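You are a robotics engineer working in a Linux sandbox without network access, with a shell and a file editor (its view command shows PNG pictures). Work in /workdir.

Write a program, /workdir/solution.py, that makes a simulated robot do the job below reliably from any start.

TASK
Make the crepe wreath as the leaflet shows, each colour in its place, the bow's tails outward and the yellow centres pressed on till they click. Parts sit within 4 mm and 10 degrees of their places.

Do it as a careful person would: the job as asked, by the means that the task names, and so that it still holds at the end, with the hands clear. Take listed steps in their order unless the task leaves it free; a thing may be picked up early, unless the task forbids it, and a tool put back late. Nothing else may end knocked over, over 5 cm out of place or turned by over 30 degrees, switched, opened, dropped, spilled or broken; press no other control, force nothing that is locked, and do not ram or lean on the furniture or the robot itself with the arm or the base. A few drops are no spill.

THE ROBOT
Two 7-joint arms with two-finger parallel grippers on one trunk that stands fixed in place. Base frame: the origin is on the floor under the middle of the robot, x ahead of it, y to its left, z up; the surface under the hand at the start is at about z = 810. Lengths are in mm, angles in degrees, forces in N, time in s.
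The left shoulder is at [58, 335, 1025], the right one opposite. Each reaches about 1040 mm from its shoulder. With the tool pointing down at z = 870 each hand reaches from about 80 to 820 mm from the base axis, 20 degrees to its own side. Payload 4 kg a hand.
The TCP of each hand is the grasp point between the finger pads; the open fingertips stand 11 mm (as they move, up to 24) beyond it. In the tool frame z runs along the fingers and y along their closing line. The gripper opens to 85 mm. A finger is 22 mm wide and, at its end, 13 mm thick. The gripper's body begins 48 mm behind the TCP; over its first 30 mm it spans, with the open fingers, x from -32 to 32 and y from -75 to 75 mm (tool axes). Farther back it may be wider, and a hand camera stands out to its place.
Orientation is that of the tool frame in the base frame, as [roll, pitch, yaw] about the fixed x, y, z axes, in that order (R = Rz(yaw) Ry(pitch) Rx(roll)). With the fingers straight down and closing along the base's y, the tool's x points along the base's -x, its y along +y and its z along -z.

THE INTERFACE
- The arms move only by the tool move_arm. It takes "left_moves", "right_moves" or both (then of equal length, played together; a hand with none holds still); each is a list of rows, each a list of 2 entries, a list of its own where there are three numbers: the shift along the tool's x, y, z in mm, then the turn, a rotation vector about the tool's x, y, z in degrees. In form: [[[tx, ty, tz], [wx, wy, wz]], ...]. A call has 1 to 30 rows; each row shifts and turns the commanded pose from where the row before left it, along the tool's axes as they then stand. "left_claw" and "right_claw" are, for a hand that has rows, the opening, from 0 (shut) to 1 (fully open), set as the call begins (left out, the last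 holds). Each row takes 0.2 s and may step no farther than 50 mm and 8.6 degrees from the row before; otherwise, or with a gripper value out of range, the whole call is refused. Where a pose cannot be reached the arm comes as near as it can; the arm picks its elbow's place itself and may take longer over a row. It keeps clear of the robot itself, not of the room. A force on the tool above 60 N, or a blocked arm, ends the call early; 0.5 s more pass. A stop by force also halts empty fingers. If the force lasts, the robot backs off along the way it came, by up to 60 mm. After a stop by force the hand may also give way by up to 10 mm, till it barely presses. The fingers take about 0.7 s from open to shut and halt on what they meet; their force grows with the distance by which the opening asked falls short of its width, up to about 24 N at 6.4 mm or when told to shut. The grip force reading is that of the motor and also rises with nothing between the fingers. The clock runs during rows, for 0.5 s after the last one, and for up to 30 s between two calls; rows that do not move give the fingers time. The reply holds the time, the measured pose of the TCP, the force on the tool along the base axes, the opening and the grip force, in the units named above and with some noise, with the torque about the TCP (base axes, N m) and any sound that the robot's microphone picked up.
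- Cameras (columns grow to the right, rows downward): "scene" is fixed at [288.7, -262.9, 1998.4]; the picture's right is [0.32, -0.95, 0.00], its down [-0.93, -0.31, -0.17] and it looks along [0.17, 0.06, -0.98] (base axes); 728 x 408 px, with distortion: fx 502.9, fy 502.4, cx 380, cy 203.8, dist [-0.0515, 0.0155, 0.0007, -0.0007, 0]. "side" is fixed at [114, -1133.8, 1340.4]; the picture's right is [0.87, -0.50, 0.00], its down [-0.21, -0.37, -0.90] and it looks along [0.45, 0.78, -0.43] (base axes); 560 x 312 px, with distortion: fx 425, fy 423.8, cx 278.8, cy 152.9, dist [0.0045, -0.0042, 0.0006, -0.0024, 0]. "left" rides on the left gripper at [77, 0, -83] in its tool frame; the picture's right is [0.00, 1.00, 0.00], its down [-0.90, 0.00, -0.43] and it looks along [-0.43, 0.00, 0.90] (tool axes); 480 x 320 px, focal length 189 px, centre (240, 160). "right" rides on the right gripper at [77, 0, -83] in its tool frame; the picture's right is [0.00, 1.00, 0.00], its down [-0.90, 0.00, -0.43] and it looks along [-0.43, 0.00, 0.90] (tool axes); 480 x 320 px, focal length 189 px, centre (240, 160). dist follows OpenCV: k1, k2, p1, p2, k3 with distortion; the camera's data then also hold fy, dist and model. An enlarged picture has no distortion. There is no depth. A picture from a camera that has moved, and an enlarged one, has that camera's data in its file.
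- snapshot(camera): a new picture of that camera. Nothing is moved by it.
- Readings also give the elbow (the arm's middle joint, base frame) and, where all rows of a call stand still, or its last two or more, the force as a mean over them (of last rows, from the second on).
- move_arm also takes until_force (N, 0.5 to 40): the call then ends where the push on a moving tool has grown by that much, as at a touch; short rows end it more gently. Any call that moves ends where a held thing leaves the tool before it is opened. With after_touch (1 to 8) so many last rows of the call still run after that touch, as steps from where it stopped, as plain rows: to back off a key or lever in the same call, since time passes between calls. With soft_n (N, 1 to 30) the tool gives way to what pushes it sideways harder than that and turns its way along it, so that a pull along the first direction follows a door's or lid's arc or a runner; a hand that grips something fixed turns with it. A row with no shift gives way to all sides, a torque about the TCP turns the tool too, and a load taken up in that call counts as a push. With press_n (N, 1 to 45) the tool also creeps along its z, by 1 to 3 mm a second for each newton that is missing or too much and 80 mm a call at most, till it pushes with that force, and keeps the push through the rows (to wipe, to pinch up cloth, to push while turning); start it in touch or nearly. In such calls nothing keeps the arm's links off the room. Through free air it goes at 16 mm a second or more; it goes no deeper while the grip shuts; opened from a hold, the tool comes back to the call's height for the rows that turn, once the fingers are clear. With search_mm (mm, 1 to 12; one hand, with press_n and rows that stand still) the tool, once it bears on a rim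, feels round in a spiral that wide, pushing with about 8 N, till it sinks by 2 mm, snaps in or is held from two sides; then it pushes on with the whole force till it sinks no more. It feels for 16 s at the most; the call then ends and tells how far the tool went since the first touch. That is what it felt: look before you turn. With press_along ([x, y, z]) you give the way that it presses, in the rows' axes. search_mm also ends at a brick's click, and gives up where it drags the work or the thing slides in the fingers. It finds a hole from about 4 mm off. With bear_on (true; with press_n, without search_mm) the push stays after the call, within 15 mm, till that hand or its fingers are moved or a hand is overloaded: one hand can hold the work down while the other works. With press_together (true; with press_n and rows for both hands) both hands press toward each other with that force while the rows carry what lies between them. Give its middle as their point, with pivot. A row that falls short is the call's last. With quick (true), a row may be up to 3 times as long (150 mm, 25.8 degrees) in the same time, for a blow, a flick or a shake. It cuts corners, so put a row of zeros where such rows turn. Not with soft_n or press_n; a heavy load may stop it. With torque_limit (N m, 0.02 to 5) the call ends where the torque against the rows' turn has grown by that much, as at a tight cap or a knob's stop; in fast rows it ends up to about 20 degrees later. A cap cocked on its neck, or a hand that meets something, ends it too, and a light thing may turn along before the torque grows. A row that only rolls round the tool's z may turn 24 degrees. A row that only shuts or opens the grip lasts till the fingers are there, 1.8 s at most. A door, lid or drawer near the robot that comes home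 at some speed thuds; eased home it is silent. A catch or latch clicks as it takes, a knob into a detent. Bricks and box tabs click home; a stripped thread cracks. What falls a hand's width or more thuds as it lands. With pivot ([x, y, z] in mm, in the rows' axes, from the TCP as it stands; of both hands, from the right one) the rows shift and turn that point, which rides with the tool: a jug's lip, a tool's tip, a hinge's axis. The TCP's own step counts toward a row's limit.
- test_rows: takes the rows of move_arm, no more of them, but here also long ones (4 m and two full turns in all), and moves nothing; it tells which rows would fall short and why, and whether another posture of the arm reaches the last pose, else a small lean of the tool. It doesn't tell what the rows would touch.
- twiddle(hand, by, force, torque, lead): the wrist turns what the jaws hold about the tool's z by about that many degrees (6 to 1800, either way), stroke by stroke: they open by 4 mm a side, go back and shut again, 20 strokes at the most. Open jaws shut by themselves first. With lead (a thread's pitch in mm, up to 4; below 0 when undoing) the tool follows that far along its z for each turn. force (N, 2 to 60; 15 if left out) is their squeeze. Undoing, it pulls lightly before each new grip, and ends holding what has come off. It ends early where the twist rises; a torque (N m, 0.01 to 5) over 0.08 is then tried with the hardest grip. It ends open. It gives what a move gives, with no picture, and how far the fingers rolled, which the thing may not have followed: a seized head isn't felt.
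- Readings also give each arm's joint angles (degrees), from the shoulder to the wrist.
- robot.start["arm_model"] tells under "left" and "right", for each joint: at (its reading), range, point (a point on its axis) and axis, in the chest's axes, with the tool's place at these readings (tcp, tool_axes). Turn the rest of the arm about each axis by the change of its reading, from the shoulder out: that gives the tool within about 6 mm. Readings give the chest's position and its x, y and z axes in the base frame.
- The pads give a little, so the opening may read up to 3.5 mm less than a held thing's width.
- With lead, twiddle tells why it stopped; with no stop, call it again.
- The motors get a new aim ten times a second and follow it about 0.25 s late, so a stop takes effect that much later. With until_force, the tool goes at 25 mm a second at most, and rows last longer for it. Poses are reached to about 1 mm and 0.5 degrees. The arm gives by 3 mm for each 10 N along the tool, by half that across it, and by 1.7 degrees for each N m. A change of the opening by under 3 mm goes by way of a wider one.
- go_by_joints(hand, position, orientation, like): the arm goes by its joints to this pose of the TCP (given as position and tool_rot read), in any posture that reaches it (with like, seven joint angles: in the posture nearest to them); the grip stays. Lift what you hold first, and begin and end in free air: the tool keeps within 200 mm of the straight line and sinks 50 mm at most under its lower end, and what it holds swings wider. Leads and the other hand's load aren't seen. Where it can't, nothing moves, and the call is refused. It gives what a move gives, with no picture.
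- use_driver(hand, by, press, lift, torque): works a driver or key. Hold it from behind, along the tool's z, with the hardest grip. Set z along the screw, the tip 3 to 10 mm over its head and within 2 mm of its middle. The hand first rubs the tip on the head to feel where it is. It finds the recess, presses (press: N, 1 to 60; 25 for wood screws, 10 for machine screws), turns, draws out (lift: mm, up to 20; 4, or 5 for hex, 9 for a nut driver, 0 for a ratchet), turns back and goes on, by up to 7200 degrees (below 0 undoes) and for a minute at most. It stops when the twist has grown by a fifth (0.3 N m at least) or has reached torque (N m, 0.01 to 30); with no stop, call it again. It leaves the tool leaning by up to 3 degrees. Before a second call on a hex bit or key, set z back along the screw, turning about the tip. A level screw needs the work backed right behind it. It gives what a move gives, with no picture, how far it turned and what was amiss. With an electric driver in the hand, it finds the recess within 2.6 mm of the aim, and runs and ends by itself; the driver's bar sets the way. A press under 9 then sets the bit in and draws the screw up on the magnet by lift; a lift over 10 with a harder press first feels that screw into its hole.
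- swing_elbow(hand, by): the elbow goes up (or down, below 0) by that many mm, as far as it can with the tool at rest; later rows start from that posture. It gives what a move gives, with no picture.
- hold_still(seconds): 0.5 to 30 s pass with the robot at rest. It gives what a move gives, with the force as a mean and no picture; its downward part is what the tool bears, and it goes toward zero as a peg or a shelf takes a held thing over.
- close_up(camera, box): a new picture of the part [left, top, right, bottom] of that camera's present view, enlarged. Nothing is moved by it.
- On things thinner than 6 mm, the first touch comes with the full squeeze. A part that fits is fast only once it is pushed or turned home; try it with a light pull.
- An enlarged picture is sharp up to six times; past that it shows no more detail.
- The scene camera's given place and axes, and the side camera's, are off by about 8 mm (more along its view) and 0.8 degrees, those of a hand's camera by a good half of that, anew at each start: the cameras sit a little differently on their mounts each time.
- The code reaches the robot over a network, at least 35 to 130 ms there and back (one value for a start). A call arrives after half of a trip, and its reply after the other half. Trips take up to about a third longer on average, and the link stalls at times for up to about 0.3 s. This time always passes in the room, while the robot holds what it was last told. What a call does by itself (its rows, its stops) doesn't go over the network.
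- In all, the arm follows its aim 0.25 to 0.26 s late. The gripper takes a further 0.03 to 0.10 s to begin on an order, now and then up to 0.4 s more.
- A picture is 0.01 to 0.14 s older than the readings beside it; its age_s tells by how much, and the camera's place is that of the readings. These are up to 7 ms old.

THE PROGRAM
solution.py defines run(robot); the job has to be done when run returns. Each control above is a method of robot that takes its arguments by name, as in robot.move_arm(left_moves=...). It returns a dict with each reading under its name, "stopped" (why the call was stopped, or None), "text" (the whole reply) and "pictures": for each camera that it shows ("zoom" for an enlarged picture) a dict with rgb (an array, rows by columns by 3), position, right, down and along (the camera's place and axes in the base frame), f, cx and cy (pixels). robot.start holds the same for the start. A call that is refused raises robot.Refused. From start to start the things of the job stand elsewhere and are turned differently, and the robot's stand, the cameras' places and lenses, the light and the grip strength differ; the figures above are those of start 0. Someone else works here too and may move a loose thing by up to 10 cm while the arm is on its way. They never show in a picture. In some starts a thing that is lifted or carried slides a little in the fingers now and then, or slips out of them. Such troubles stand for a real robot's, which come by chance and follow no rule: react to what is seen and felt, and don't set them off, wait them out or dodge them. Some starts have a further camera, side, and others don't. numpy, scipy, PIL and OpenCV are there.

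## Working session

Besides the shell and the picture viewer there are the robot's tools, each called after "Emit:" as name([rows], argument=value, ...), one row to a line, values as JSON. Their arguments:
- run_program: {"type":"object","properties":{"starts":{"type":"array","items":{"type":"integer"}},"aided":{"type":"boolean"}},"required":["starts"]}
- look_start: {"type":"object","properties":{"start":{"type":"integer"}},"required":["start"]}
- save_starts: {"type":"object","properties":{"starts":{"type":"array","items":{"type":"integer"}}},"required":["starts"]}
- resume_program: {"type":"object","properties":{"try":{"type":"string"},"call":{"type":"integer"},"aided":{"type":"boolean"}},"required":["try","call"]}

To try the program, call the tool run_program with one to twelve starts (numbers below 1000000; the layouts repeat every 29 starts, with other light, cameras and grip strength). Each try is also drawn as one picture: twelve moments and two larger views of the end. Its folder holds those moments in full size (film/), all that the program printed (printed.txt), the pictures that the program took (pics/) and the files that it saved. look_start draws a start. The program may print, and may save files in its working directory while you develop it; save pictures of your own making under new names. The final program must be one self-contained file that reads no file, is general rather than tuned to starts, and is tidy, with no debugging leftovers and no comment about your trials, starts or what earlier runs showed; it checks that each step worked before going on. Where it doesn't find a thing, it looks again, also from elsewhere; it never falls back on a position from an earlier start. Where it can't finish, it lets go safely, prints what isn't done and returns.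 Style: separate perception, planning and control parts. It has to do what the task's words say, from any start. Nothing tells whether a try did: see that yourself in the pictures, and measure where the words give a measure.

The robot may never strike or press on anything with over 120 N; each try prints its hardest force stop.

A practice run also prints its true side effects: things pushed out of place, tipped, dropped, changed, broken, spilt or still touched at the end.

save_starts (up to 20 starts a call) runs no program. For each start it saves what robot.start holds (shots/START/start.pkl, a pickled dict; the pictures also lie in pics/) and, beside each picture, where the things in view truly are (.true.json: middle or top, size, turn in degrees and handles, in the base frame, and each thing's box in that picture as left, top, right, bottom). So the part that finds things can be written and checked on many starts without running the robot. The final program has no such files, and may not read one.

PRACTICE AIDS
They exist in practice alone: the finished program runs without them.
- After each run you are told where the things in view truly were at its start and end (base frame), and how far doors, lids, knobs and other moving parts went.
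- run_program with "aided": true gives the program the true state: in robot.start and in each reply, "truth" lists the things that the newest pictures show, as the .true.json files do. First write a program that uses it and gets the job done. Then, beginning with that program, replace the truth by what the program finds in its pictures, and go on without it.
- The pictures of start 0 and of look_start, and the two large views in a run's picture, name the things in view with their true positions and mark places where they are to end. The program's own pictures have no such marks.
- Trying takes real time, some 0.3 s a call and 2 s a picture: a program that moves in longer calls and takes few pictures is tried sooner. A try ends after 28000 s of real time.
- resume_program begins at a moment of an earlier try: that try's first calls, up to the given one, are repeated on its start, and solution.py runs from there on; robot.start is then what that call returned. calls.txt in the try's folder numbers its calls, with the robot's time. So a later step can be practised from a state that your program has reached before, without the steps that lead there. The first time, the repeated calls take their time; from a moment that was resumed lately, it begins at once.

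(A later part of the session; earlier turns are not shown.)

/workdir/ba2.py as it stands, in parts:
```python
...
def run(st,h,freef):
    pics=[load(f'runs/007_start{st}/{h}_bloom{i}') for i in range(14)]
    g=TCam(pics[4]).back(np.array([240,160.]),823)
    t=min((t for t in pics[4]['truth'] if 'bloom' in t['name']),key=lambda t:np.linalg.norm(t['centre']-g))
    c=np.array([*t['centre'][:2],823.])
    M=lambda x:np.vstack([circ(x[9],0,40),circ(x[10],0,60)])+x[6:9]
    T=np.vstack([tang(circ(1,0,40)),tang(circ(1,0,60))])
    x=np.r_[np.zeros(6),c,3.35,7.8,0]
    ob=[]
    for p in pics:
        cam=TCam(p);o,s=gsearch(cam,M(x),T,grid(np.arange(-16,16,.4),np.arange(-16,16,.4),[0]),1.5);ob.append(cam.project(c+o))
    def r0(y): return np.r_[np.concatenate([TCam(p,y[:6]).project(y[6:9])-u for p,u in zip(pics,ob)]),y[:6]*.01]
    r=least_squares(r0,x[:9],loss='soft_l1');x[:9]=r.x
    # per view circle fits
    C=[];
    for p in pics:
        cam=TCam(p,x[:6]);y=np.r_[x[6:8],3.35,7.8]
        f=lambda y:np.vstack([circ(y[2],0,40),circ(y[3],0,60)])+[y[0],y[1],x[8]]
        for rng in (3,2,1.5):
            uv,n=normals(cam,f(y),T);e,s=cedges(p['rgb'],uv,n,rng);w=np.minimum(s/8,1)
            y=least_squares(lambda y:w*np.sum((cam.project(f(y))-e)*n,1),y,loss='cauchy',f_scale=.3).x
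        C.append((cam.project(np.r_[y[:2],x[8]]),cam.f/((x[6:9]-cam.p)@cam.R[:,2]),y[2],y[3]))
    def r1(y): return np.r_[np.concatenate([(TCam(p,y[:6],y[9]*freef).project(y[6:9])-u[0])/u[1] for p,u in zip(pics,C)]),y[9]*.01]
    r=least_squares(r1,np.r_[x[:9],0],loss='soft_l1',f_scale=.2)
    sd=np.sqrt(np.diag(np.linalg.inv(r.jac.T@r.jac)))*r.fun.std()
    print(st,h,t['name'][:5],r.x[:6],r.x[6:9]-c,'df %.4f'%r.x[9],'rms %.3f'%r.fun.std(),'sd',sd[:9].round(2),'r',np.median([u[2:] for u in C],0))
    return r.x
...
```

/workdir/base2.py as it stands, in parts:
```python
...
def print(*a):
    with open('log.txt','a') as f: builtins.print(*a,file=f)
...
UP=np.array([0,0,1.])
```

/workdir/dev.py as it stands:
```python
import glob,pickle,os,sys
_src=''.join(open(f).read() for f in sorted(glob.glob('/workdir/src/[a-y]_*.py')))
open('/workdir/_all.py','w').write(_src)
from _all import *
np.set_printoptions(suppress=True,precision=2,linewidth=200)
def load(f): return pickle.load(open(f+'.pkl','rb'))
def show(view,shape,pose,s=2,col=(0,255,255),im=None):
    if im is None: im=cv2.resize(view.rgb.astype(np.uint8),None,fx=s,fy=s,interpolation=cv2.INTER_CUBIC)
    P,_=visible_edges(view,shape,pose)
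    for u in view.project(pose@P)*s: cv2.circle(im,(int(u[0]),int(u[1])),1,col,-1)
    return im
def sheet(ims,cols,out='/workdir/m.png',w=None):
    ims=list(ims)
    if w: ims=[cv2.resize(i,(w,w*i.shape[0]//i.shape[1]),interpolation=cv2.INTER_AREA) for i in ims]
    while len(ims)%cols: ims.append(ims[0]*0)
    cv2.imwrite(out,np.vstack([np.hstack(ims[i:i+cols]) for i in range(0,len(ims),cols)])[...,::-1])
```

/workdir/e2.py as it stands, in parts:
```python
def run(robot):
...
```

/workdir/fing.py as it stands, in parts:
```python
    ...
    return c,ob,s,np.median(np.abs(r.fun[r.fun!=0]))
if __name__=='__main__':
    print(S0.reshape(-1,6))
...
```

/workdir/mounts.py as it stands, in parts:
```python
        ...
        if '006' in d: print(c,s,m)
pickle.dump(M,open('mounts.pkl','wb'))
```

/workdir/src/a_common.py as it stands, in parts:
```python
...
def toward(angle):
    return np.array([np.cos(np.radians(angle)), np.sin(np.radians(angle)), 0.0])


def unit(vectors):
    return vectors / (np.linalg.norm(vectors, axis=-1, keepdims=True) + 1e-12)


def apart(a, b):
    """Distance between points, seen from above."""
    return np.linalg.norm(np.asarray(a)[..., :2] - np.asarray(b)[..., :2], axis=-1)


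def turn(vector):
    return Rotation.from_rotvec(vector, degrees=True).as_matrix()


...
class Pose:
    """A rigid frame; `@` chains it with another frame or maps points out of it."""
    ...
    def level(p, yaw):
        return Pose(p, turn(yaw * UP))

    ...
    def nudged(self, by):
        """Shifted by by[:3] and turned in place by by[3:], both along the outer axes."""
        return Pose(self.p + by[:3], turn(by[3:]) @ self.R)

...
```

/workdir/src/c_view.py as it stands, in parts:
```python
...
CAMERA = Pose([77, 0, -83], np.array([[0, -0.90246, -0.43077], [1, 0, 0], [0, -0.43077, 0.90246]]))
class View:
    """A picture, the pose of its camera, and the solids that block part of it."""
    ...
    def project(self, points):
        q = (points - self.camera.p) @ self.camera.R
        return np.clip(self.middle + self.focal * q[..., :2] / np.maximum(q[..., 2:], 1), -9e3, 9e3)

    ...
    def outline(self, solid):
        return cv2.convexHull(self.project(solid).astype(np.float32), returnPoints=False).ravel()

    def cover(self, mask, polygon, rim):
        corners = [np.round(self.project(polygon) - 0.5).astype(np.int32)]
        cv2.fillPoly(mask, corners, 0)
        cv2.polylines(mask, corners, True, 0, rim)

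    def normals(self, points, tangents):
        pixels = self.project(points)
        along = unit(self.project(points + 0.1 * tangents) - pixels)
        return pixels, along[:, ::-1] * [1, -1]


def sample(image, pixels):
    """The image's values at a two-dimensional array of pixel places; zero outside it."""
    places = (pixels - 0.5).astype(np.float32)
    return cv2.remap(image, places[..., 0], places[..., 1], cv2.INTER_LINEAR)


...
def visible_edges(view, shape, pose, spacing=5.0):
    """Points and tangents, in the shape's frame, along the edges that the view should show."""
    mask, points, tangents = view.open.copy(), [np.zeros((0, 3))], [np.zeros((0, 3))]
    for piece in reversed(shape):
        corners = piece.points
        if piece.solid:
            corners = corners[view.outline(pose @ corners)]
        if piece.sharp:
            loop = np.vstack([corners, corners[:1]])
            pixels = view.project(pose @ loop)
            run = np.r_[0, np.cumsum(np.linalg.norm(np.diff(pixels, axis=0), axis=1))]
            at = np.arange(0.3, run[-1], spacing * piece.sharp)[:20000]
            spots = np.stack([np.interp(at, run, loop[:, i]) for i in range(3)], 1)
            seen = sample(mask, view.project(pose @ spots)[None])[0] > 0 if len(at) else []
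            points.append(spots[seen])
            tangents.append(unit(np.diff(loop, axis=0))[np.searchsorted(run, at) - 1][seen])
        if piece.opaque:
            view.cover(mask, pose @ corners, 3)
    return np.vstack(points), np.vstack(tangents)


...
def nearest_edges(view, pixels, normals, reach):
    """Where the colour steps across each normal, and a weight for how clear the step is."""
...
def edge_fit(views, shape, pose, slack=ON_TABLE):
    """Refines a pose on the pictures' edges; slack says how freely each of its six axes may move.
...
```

View /workdir/m.png

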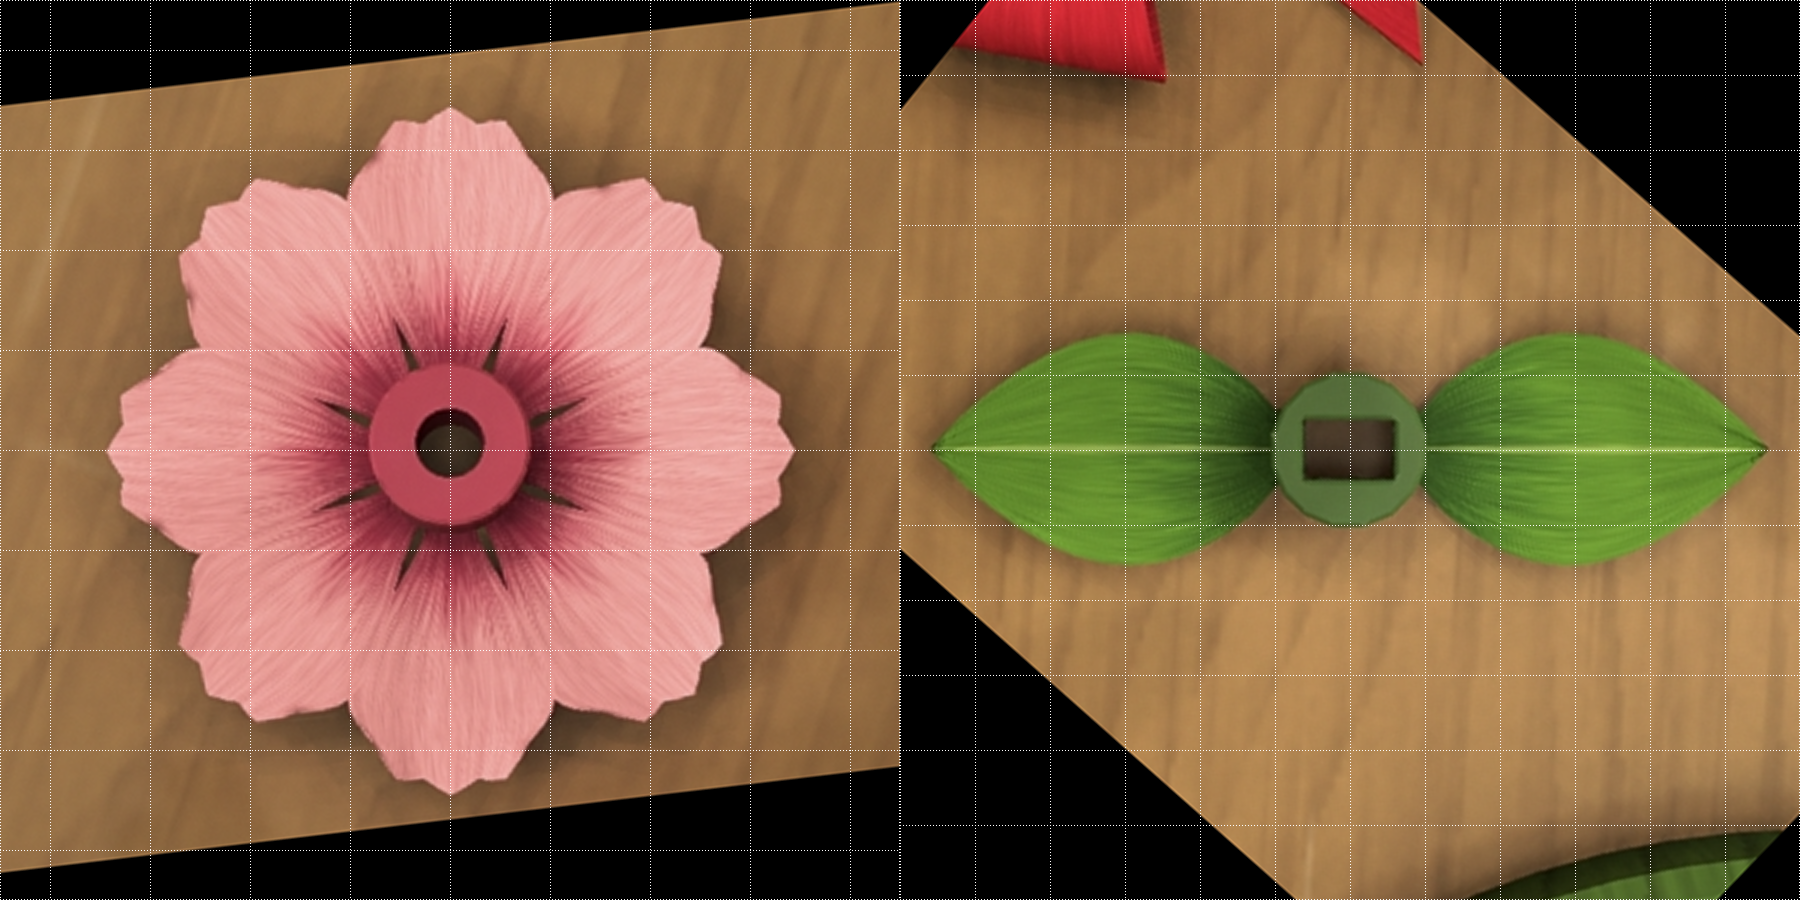

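```bash
cd /workdir; cat > src/b_shapes.py <<'E'
# ======================================================================================
# Shapes
# ======================================================================================

# Colours, as the logarithms of red, green and blue over those of the table top.
BARE = (0.0, 0.0, 0.0)
WOOD = (0.05, 0.05, 0.0)
RING_GREEN, LEAF_GREEN, HUB_GREEN = (-0.58, -0.08, -0.38), (-0.5, 0.08, -0.36), (-0.7, -0.25, -0.3)
RED, YELLOW = (0.12, -0.9, -0.32), (0.24, 0.25, -0.42)
PETALS = {"white": ((0.37, 0.6, 0.92), (0.2, 0.42, 0.55)),
          "pink": ((0.36, 0.26, 0.68), (0.05, -0.42, 0.15)),
          "orange": ((0.37, 0.26, 0.15), (0.16, -0.24, -0.36))}


@dataclass
class Piece:
    """A polygon, or the corners of a convex solid. A shape lists its pieces bottom to top."""
    points: np.ndarray
    colour: tuple = None
    solid: bool = False
    sharp: bool = True


def placed(shape, pose):
    return [replace(piece, points=pose @ piece.points) for piece in shape]


def circle(radius, z, corners=32):
    return np.array([radius * toward(a) + z * UP for a in np.arange(corners) * 360 / corners])


def oblong(x, y, z):
    return np.array([[x, y, z], [-x, y, z], [-x, -y, z], [x, -y, z]], float)


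def lathe(profile, corners=32):
    return np.vstack([circle(radius, z, corners) for radius, z in profile])


def mirrored(points):
    return np.array(points, float) * [1, -1, 1]


def leaf_shape(side=((10, 5, 1), (15, 9.5, 2), (20, 13, 2), (25, 15, 3), (30, 15.4, 3), (36, 14.3, 3), (43, 10.8, 3), (50, 5.5, 3), (55.7, 0, 2.5)),
               hub=(9.9, 8.7), slot=(6.05, 3.95)):
    blade = np.vstack([side, mirrored(side)[-2::-1]])
    return [Piece(blade, LEAF_GREEN), Piece(blade * [-1, 1, 1], LEAF_GREEN),
            Piece(lathe([(hub[0], 0), hub]), HUB_GREEN, solid=True),
            Piece(circle(*hub)), Piece(oblong(*slot, hub[1]))]


def bloom_shape(colour, side=((34.4, 0, 10), (32.9, 2.3, 10), (32.9, 5.5, 10), (28.7, 8.2, 10), (27.3, 9.5, 10), (25, 10.35, 10)),
                hub=(7.93, 13), hole=3.4):
    petal = np.vstack([mirrored(side)[-2:0:-1], side])
    petals, core = PETALS[colour]
    return [Piece(np.vstack([petal @ turn(45 * k * UP).T for k in range(8)]), petals),
            Piece(circle(14, 4), core, sharp=False),
            Piece(circle(*hub)), Piece(circle(hole, hub[1]))]


def centre_shape(profile=((10, 0), (10.1, 8), (9.2, 10.3), (7.2, 12.2), (4, 13.5))):
    return [Piece(lathe(profile), YELLOW, solid=True)]


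def bow_shape(tail=((11, 2.5, 0.5), (56.3, 15.3, 0.5), (46.9, 21.1, 0.5), (49.4, 31.8, 0.5), (9, 9.5, 0.5)),
              loop=((5.5, 9, 6), (5.5, 9, 10), (15.5, 37, 14), (17, 41.5, 11.5), (17.2, 42, 8.5), (16, 39, 5)),
              knot=((11, 9, 0), (11.3, 9, 18), (9.5, 7.5, 20.5))):
    loop = np.vstack([loop, np.array(loop) * [-1, 1, 1]])
    return [Piece(np.array(tail), RED), Piece(mirrored(tail), RED),
            Piece(loop, RED, solid=True), Piece(mirrored(loop), RED, solid=True),
            Piece(np.vstack([oblong(*layer) for layer in knot]), RED, solid=True)]


def ring_shape(profile=((120, 0), (120, 11), (117, 14))):
    return [Piece(lathe(profile, 96), RING_GREEN, solid=True), Piece(circle(80, 11), BARE, sharp=False)]


def key_shape(layers=((5.6, 3.7, 0), (5.6, 3.7, 10), (4.4, 2.5, 12.8))):
    return [Piece(np.vstack([oblong(*layer) for layer in layers]), WOOD, solid=True), Piece(oblong(*layers[-1]))]


def foot_shape(layers=((5.6, 3.7, 0), (5.6, 3.7, 5), (4.4, 2.5, 7))):
    return [Piece(np.vstack([oblong(*layer) for layer in layers]), WOOD, solid=True)]


def pin_shape(start, profile=((3, 27), (1.5, 30))):
    return [Piece(lathe([(profile[0][0], start), *profile], 16), WOOD, solid=True)]


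E
python3 - <<'E'
import re
s=open('/workdir/src/c_view.py').read()
s=s.replace("spacing * piece.sharp)[:20000]","spacing)").replace("""        if piece.opaque:
            view.cover(mask, pose @ corners, 3)""","""        view.cover(mask, pose @ corners, 3)""")
open('/workdir/src/c_view.py','w').write(s)
E
cat > tune.py <<'E'
from dev import *
import inspect
M=pickle.load(open('mounts.pkl','rb'))
def mount(st,h): c=M[st,h];return Pose(CAMERA.p+c[:3],CAMERA.R@turn(c[3:]))
def view(f,st,h):
    p=load(f);v=View(p,Pose(p['tp'],p['tR'])@mount(st,h));v.truth=p['truth'];return v
def ray_hit(v,z):
    r=v.camera.R@np.r_[(np.array([240,160])-v.middle)/v.focal,1];return v.camera.p+r*(z-v.camera.p[2])/r[2]
def tune(build,x0,sd,groups,rounds=(4,3,2,2)):
    x=np.array(x0,float);n=len(x);poses=[g[1] for g in groups]
    for reach in rounds:
        obs=[];shape=build(x)
        for gi,(views,_) in enumerate(groups):
            pose=poses[gi]
            for v in views:
                mask=v.open.copy()
                for pi in range(len(shape))[::-1]:
                    pc=shape[pi];idx=v.outline(pose@pc.points) if pc.solid else np.arange(len(pc.points))
                    if pc.sharp:
                        lp=np.r_[idx,idx[0]];px=v.project(pose@pc.points[lp]);run=np.r_[0,np.cumsum(np.linalg.norm(np.diff(px,axis=0),axis=1))]
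                        at=np.arange(.3,run[-1],6);k=np.searchsorted(run,at)-1;w=((at-run[k])/(run[k+1]-run[k]))[:,None];a,b=lp[k],lp[k+1]
                        P=pose@(pc.points[a]*(1-w)+pc.points[b]*w);ok=sample(mask,v.project(P)[None])[0]>0
                        if ok.sum():
                            a,b,w,P=a[ok],b[ok],w[ok],P[ok];uv,nn=v.normals(P,unit(pc.points[b]-pc.points[a])@pose.R.T);e,wt=nearest_edges(v,uv,nn,reach);obs.append((gi,v,pi,a,b,w,e,nn,wt))
                    v.cover(mask,pose@pc.points[idx],3)
        def f(y):
            sh=build(y[:n]);ps=[p.nudged(np.r_[y[n+3*i:n+3*i+2],0,0,0,y[n+3*i+2]]) for i,p in enumerate(poses)]
            r=np.concatenate([wt*((v.project(ps[gi]@(sh[pi].points[a]*(1-w)+sh[pi].points[b]*w))-e)*nn).sum(1) for gi,v,pi,a,b,w,e,nn,wt in obs])/(reach/4)
            return np.r_[np.sign(r)*np.sqrt(np.log1p(r*r)),(y[:n]-x0)/sd,y[n:]*.05]
        r=least_squares(f,np.r_[x,np.zeros(3*len(poses))],max_nfev=15);x=r.x[:n];poses=[p.nudged(np.r_[r.x[n+3*i:n+3*i+2],0,0,0,r.x[n+3*i+2]]) for i,p in enumerate(poses)]
    return x,poses
def auto(fn,groups,sd=1.,fixed=None,pre=()):
    d={k:np.array(v.default,float) for k,v in inspect.signature(fn).parameters.items() if v.default is not inspect._empty}
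    x0=np.concatenate([v.ravel() for v in d.values()]);sd=np.ones(len(x0))*sd
    for i in fixed or []: sd[i]=1e-3
    def un(x):
        o={};i=0
        for k,v in d.items(): o[k]=x[i:i+v.size].reshape(v.shape);i+=v.size
        return o
    x,poses=tune(lambda x:fn(*pre,**un(x)),x0,sd,groups)
    for k,v in un(x).items(): print('  ',k,np.round(v,2).tolist())
    sh=fn(*pre,**un(x))
    for (vs,p0),p in zip(groups,poses):
        fits=[edge_fit([v],sh,p) for v in vs];e=np.array([q.p-p.p for q,_ in fits])
        print('   pose',p.p,round(p.yaw,1),'single-view rms',np.sqrt((e**2).mean(0))[:2],'max',abs(e).max().round(2),'share',np.array([s[0] for _,s in fits]))
    return sh,poses
def group(key,files,st,h,shape,off=0):
    vs=[view(f'runs/007_start{st}/{f}',st,h) for f in files];g=ray_hit(vs[0],815)
    T=[t for t in vs[0].truth if key in t['name']];t=min(T,key=lambda t:apart(t['centre'],g))
    p=Pose.level(np.array([*t['centre'][:2],810])+off*toward(t['yaw']),t['yaw'])
    if apart(p.p,g)>40: print('no truth',key,st)
    return vs,p
if __name__=='__main__':
    ims=[]
    for key,fn,pre,G,fixed in (('leaf',leaf_shape,(),[([f'leaf{i}' for i in range(6)],st,'right',0) for st in (0,17,9)],[0,3,6,9,12,15,18,21,25]),
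        ('bloom',bloom_shape,('pink',),[([f'{h}_bloom{i}' for i in range(14)],st,h,0) for st in (0,17,9) for h in ('left','right')],[1]),
        ('centre',centre_shape,(),[([f'centre{i}' for i in range(4)],st,'left',0) for st in (0,17,9)],[1]),
        ('bow',bow_shape,(),[([f'bow{i}' for i in range(6)],st,'right',-19.6) for st in (0,17,9)],[])):
        print(key);gr=[group(key,f,st,h,None,off) for f,st,h,off in G];sh,ps=auto(fn,gr,1.,fixed,pre)
        ims+=[show(gr[1][0][i],sh,ps[1]) for i in (1,2)]
    sheet(ims,4,w=480)
E
time python3 tune.py
```

```text
leaf
   side [[10.0, 5.82, 0.21], [15.0, 10.55, 1.09], [20.0, 13.49, 1.82], [25.0, 15.2, 2.33], [30.0, 15.62, 2.84], [36.0, 14.53, 3.12], [43.0, 11.2, 3.17], [50.0, 6.17, 2.63], [56.49, 0.0, 2.24]]
   hub [10.06, 8.76]
   slot [5.96, 3.98]
   pose [ 536.52 -556.24  810.  ] -111.5 single-view rms [0.09 0.15] max 0.2 share [0.95 0.97 0.96 0.97 0.99 0.96]
   pose [ 630.91 -267.59  810.  ] -176.4 single-view rms [0.08 0.1 ] max 0.13 share [0.96 0.95 0.97 0.97 0.96 0.96]
   pose [ 585.29 -432.75  810.  ] -102.8 single-view rms [0.18 0.13] max 0.38 share [0.96 0.98 0.94 0.95 0.98 0.95]
bloom
   side [[35.11, -0.0, 6.26], [33.52, 2.73, 5.92], [33.47, 5.62, 7.15], [30.06, 7.74, 7.05], [27.34, 9.86, 7.27], [25.48, 10.52, 7.02]]
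   hub [7.93, 12.5]
   hole 3.42
   pose [357.21 -77.6  810.  ] 89.6 single-view rms [0.23 0.2 ] max 0.47 share [0.98 0.97 0.99 0.99 0.99 1.   0.99 0.98 0.96 0.99 0.95 0.99 0.98 0.99]
   pose [511.09   8.35 810.  ] -101.9 single-view rms [0.15 0.09] max 0.34 share [1.   0.98 0.98 0.99 0.93 0.99 0.99 0.99 0.98 0.98 0.98 1.   0.97 0.96]
   pose [377.99 -13.84 810.  ] 19.0 single-view rms [0.12 0.16] max 0.28 share [0.98 0.97 0.99 0.99 0.97 0.99 0.99 0.97 0.98 0.96 0.96 0.98 0.98 0.98]
   pose [378.05 -13.7  810.  ] 19.0 single-view rms [0.13 0.11] max 0.31 share [0.98 0.97 0.99 0.99 0.93 1.   0.99 0.98 0.97 0.97 0.96 0.98 0.97 0.98]
   pose [362.36 -85.34 810.  ] -122.4 single-view rms [0.04 0.12] max 0.21 share [0.99 1.   1.   1.   0.99 1.   1.   0.98 0.98 0.99 0.96 1.   0.98 1.  ]
   pose [286.67 161.95 810.  ] -65.0 single-view rms [0.13 0.19] max 0.3 share [0.99 0.96 0.97 0.99 0.95 0.99 1.   0.97 0.96 0.98 0.98 0.99 0.96 0.96]
centre
   profile [[10.42, 0.0], [10.56, 8.53], [10.42, 9.65], [7.2, 12.2], [4.0, 13.5]]
   pose [374.19  87.85 810.  ] -105.4 single-view rms [0.08 0.22] max 0.39 share [1.   0.95 0.99 0.99]
   pose [409.72 295.27 810.  ] 160.8 single-view rms [0.12 0.13] max 0.26 share [1.   0.98 0.94 1.  ]
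   pose [431.15 220.81 810.  ] -66.3 single-view rms [0.18 0.04] max 0.32 share [1.   1.   0.97 1.  ]
bow
   tail [[11.04, 2.35, 1.02], [56.28, 15.26, 1.05], [46.6, 20.99, 0.64], [49.6, 31.88, 1.0], [8.91, 10.12, 1.19]]
   loop [[4.9, 9.06, 6.91], [5.74, 11.05, 8.25], [14.4, 34.49, 15.0], [16.83, 41.29, 11.05], [17.04, 41.89, 6.46], [15.15, 37.43, -0.95]]
   knot [[11.02, 8.94, -0.05], [10.72, 8.89, 18.76], [8.43, 8.63, 19.31]]
   pose [ 599.23 -422.26  810.  ] -173.1 single-view rms [0.1  0.12] max 0.29 share [0.96 0.89 0.95 0.97 0.89 0.94]
   pose [ 670.02 -357.25  810.  ] 173.6 single-view rms [0.14 0.16] max 0.32 share [0.96 0.89 0.92 0.97 0.91 0.91]
   pose [ 723.78 -456.89  810.  ] -102.2 single-view rms [0.07 0.14] max 0.29 share [0.94 0.93 0.92 0.95 0.94 0.9 ]
real	1m24.200s
user	1m49.720s
sys	0m0.736s
```

View /workdir/m.png

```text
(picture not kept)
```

```bash
cd /workdir; cat > tune2.py <<'E'
from tune import *
ims=[]
def whole(prof=((120,0),(120,11),(117,14)),key=((5.6, 3.7, 0), (5.6, 3.7, 10), (4.4, 2.5, 12.8)),foot=((5.6, 3.7, 0), (5.6, 3.7, 5), (4.4, 2.5, 7)),pin=((3,27),(1.5,30)),r=(100.,)):
    sh=ring_shape(prof)
    for k in range(7):
        P=Pose.level(r[0]*toward(k*360/7)+14*UP,k*360/7)
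        sh+=placed(key_shape(key) if k==0 else foot_shape(foot)+pin_shape(foot[2][2],pin),P)
    return sh
gr=[]
for st in (17,9):
    vs=[view(f'runs/007_start{st}/peg{k}_{i}',st,'right') for k in (0,1) for i in range(6)];t=[t for v in vs for t in v.truth if 'ring' in t['name']][0]
    gr.append((vs,Pose.level([*t['centre'][:2],810],t['yaw']-90)))
for st in (17,9):
    vs=[view(f'runs/009_start{st}/{h}_fc',st,h) for h in ('right',)]
sh,ps=auto(whole,gr,1.,[1,8,17])
sheet([show(gr[0][0][i],sh,ps[0]) for i in (1,2,4,7,8,10)],3,w=640)
E
time python3 tune2.py
```

```text
Traceback (most recent call last):
  File "/workdir/tune2.py", line 14, in <module>
    vs=[view(f'runs/009_start{st}/{h}_fc',st,h) for h in ('right',)]
        ~~~~^^^^^^^^^^^^^^^^^^^^^^^^^^^^^^^^^^^
  File "/workdir/tune.py", line 6, in view
    p=load(f);v=View(p,Pose(p['tp'],p['tR'])@mount(st,h));v.truth=p['truth'];return v
                                                                  ~^^^^^^^^^
KeyError: 'truth'

real	0m1.221s
user	0m0.924s
sys	0m0.192s
```

View /workdir/m.png

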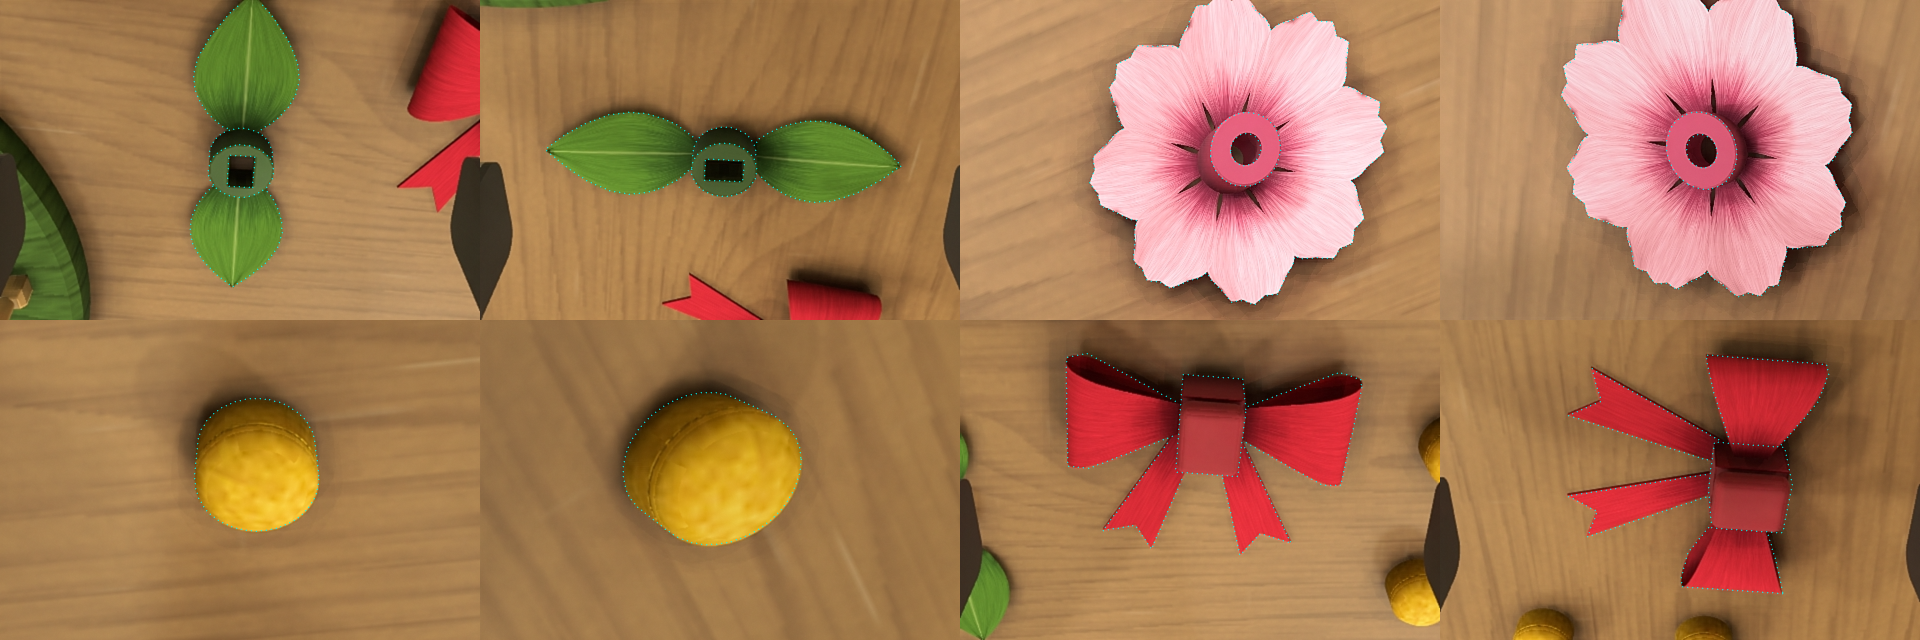

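```bash
cd /workdir; python3 - <<'E'
s=open('tune2.py').read()
s=s.replace("""for st in (17,9):
    vs=[view(f'runs/009_start{st}/{h}_fc',st,h) for h in ('right',)]
""","")
open('tune2.py','w').write(s)
s=open('tune.py').read().replace("p['truth']","p.get('truth')");open('tune.py','w').write(s)
E
time python3 tune2.py
```

```text
   prof [[120.06, -0.0], [119.96, 10.86], [117.13, 13.87]]
   key [[5.57, 3.6, 0.0], [5.53, 3.52, 10.19], [4.52, 2.53, 12.46]]
   foot [[5.55, 3.45, -0.0], [5.5, 3.48, 5.99], [4.63, 3.26, 6.76]]
   pin [[3.02, 27.8], [1.59, 29.97]]
   r [99.99]
   pose [ 557.96 -100.12  810.  ] -180.0 single-view rms [0.1  0.18] max 0.33 share [0.95 0.93 0.92 0.94 0.98 0.93 0.96 0.88 0.92 0.95 0.91 0.88]
   pose [ 557.93 -150.19  810.  ] 180.0 single-view rms [0.12 0.22] max 0.54 share [0.96 0.89 0.93 0.96 0.93 0.91 0.99 0.9  0.92 0.97 0.86 0.87]
real	0m25.799s
user	0m32.021s
sys	0m0.148s
```

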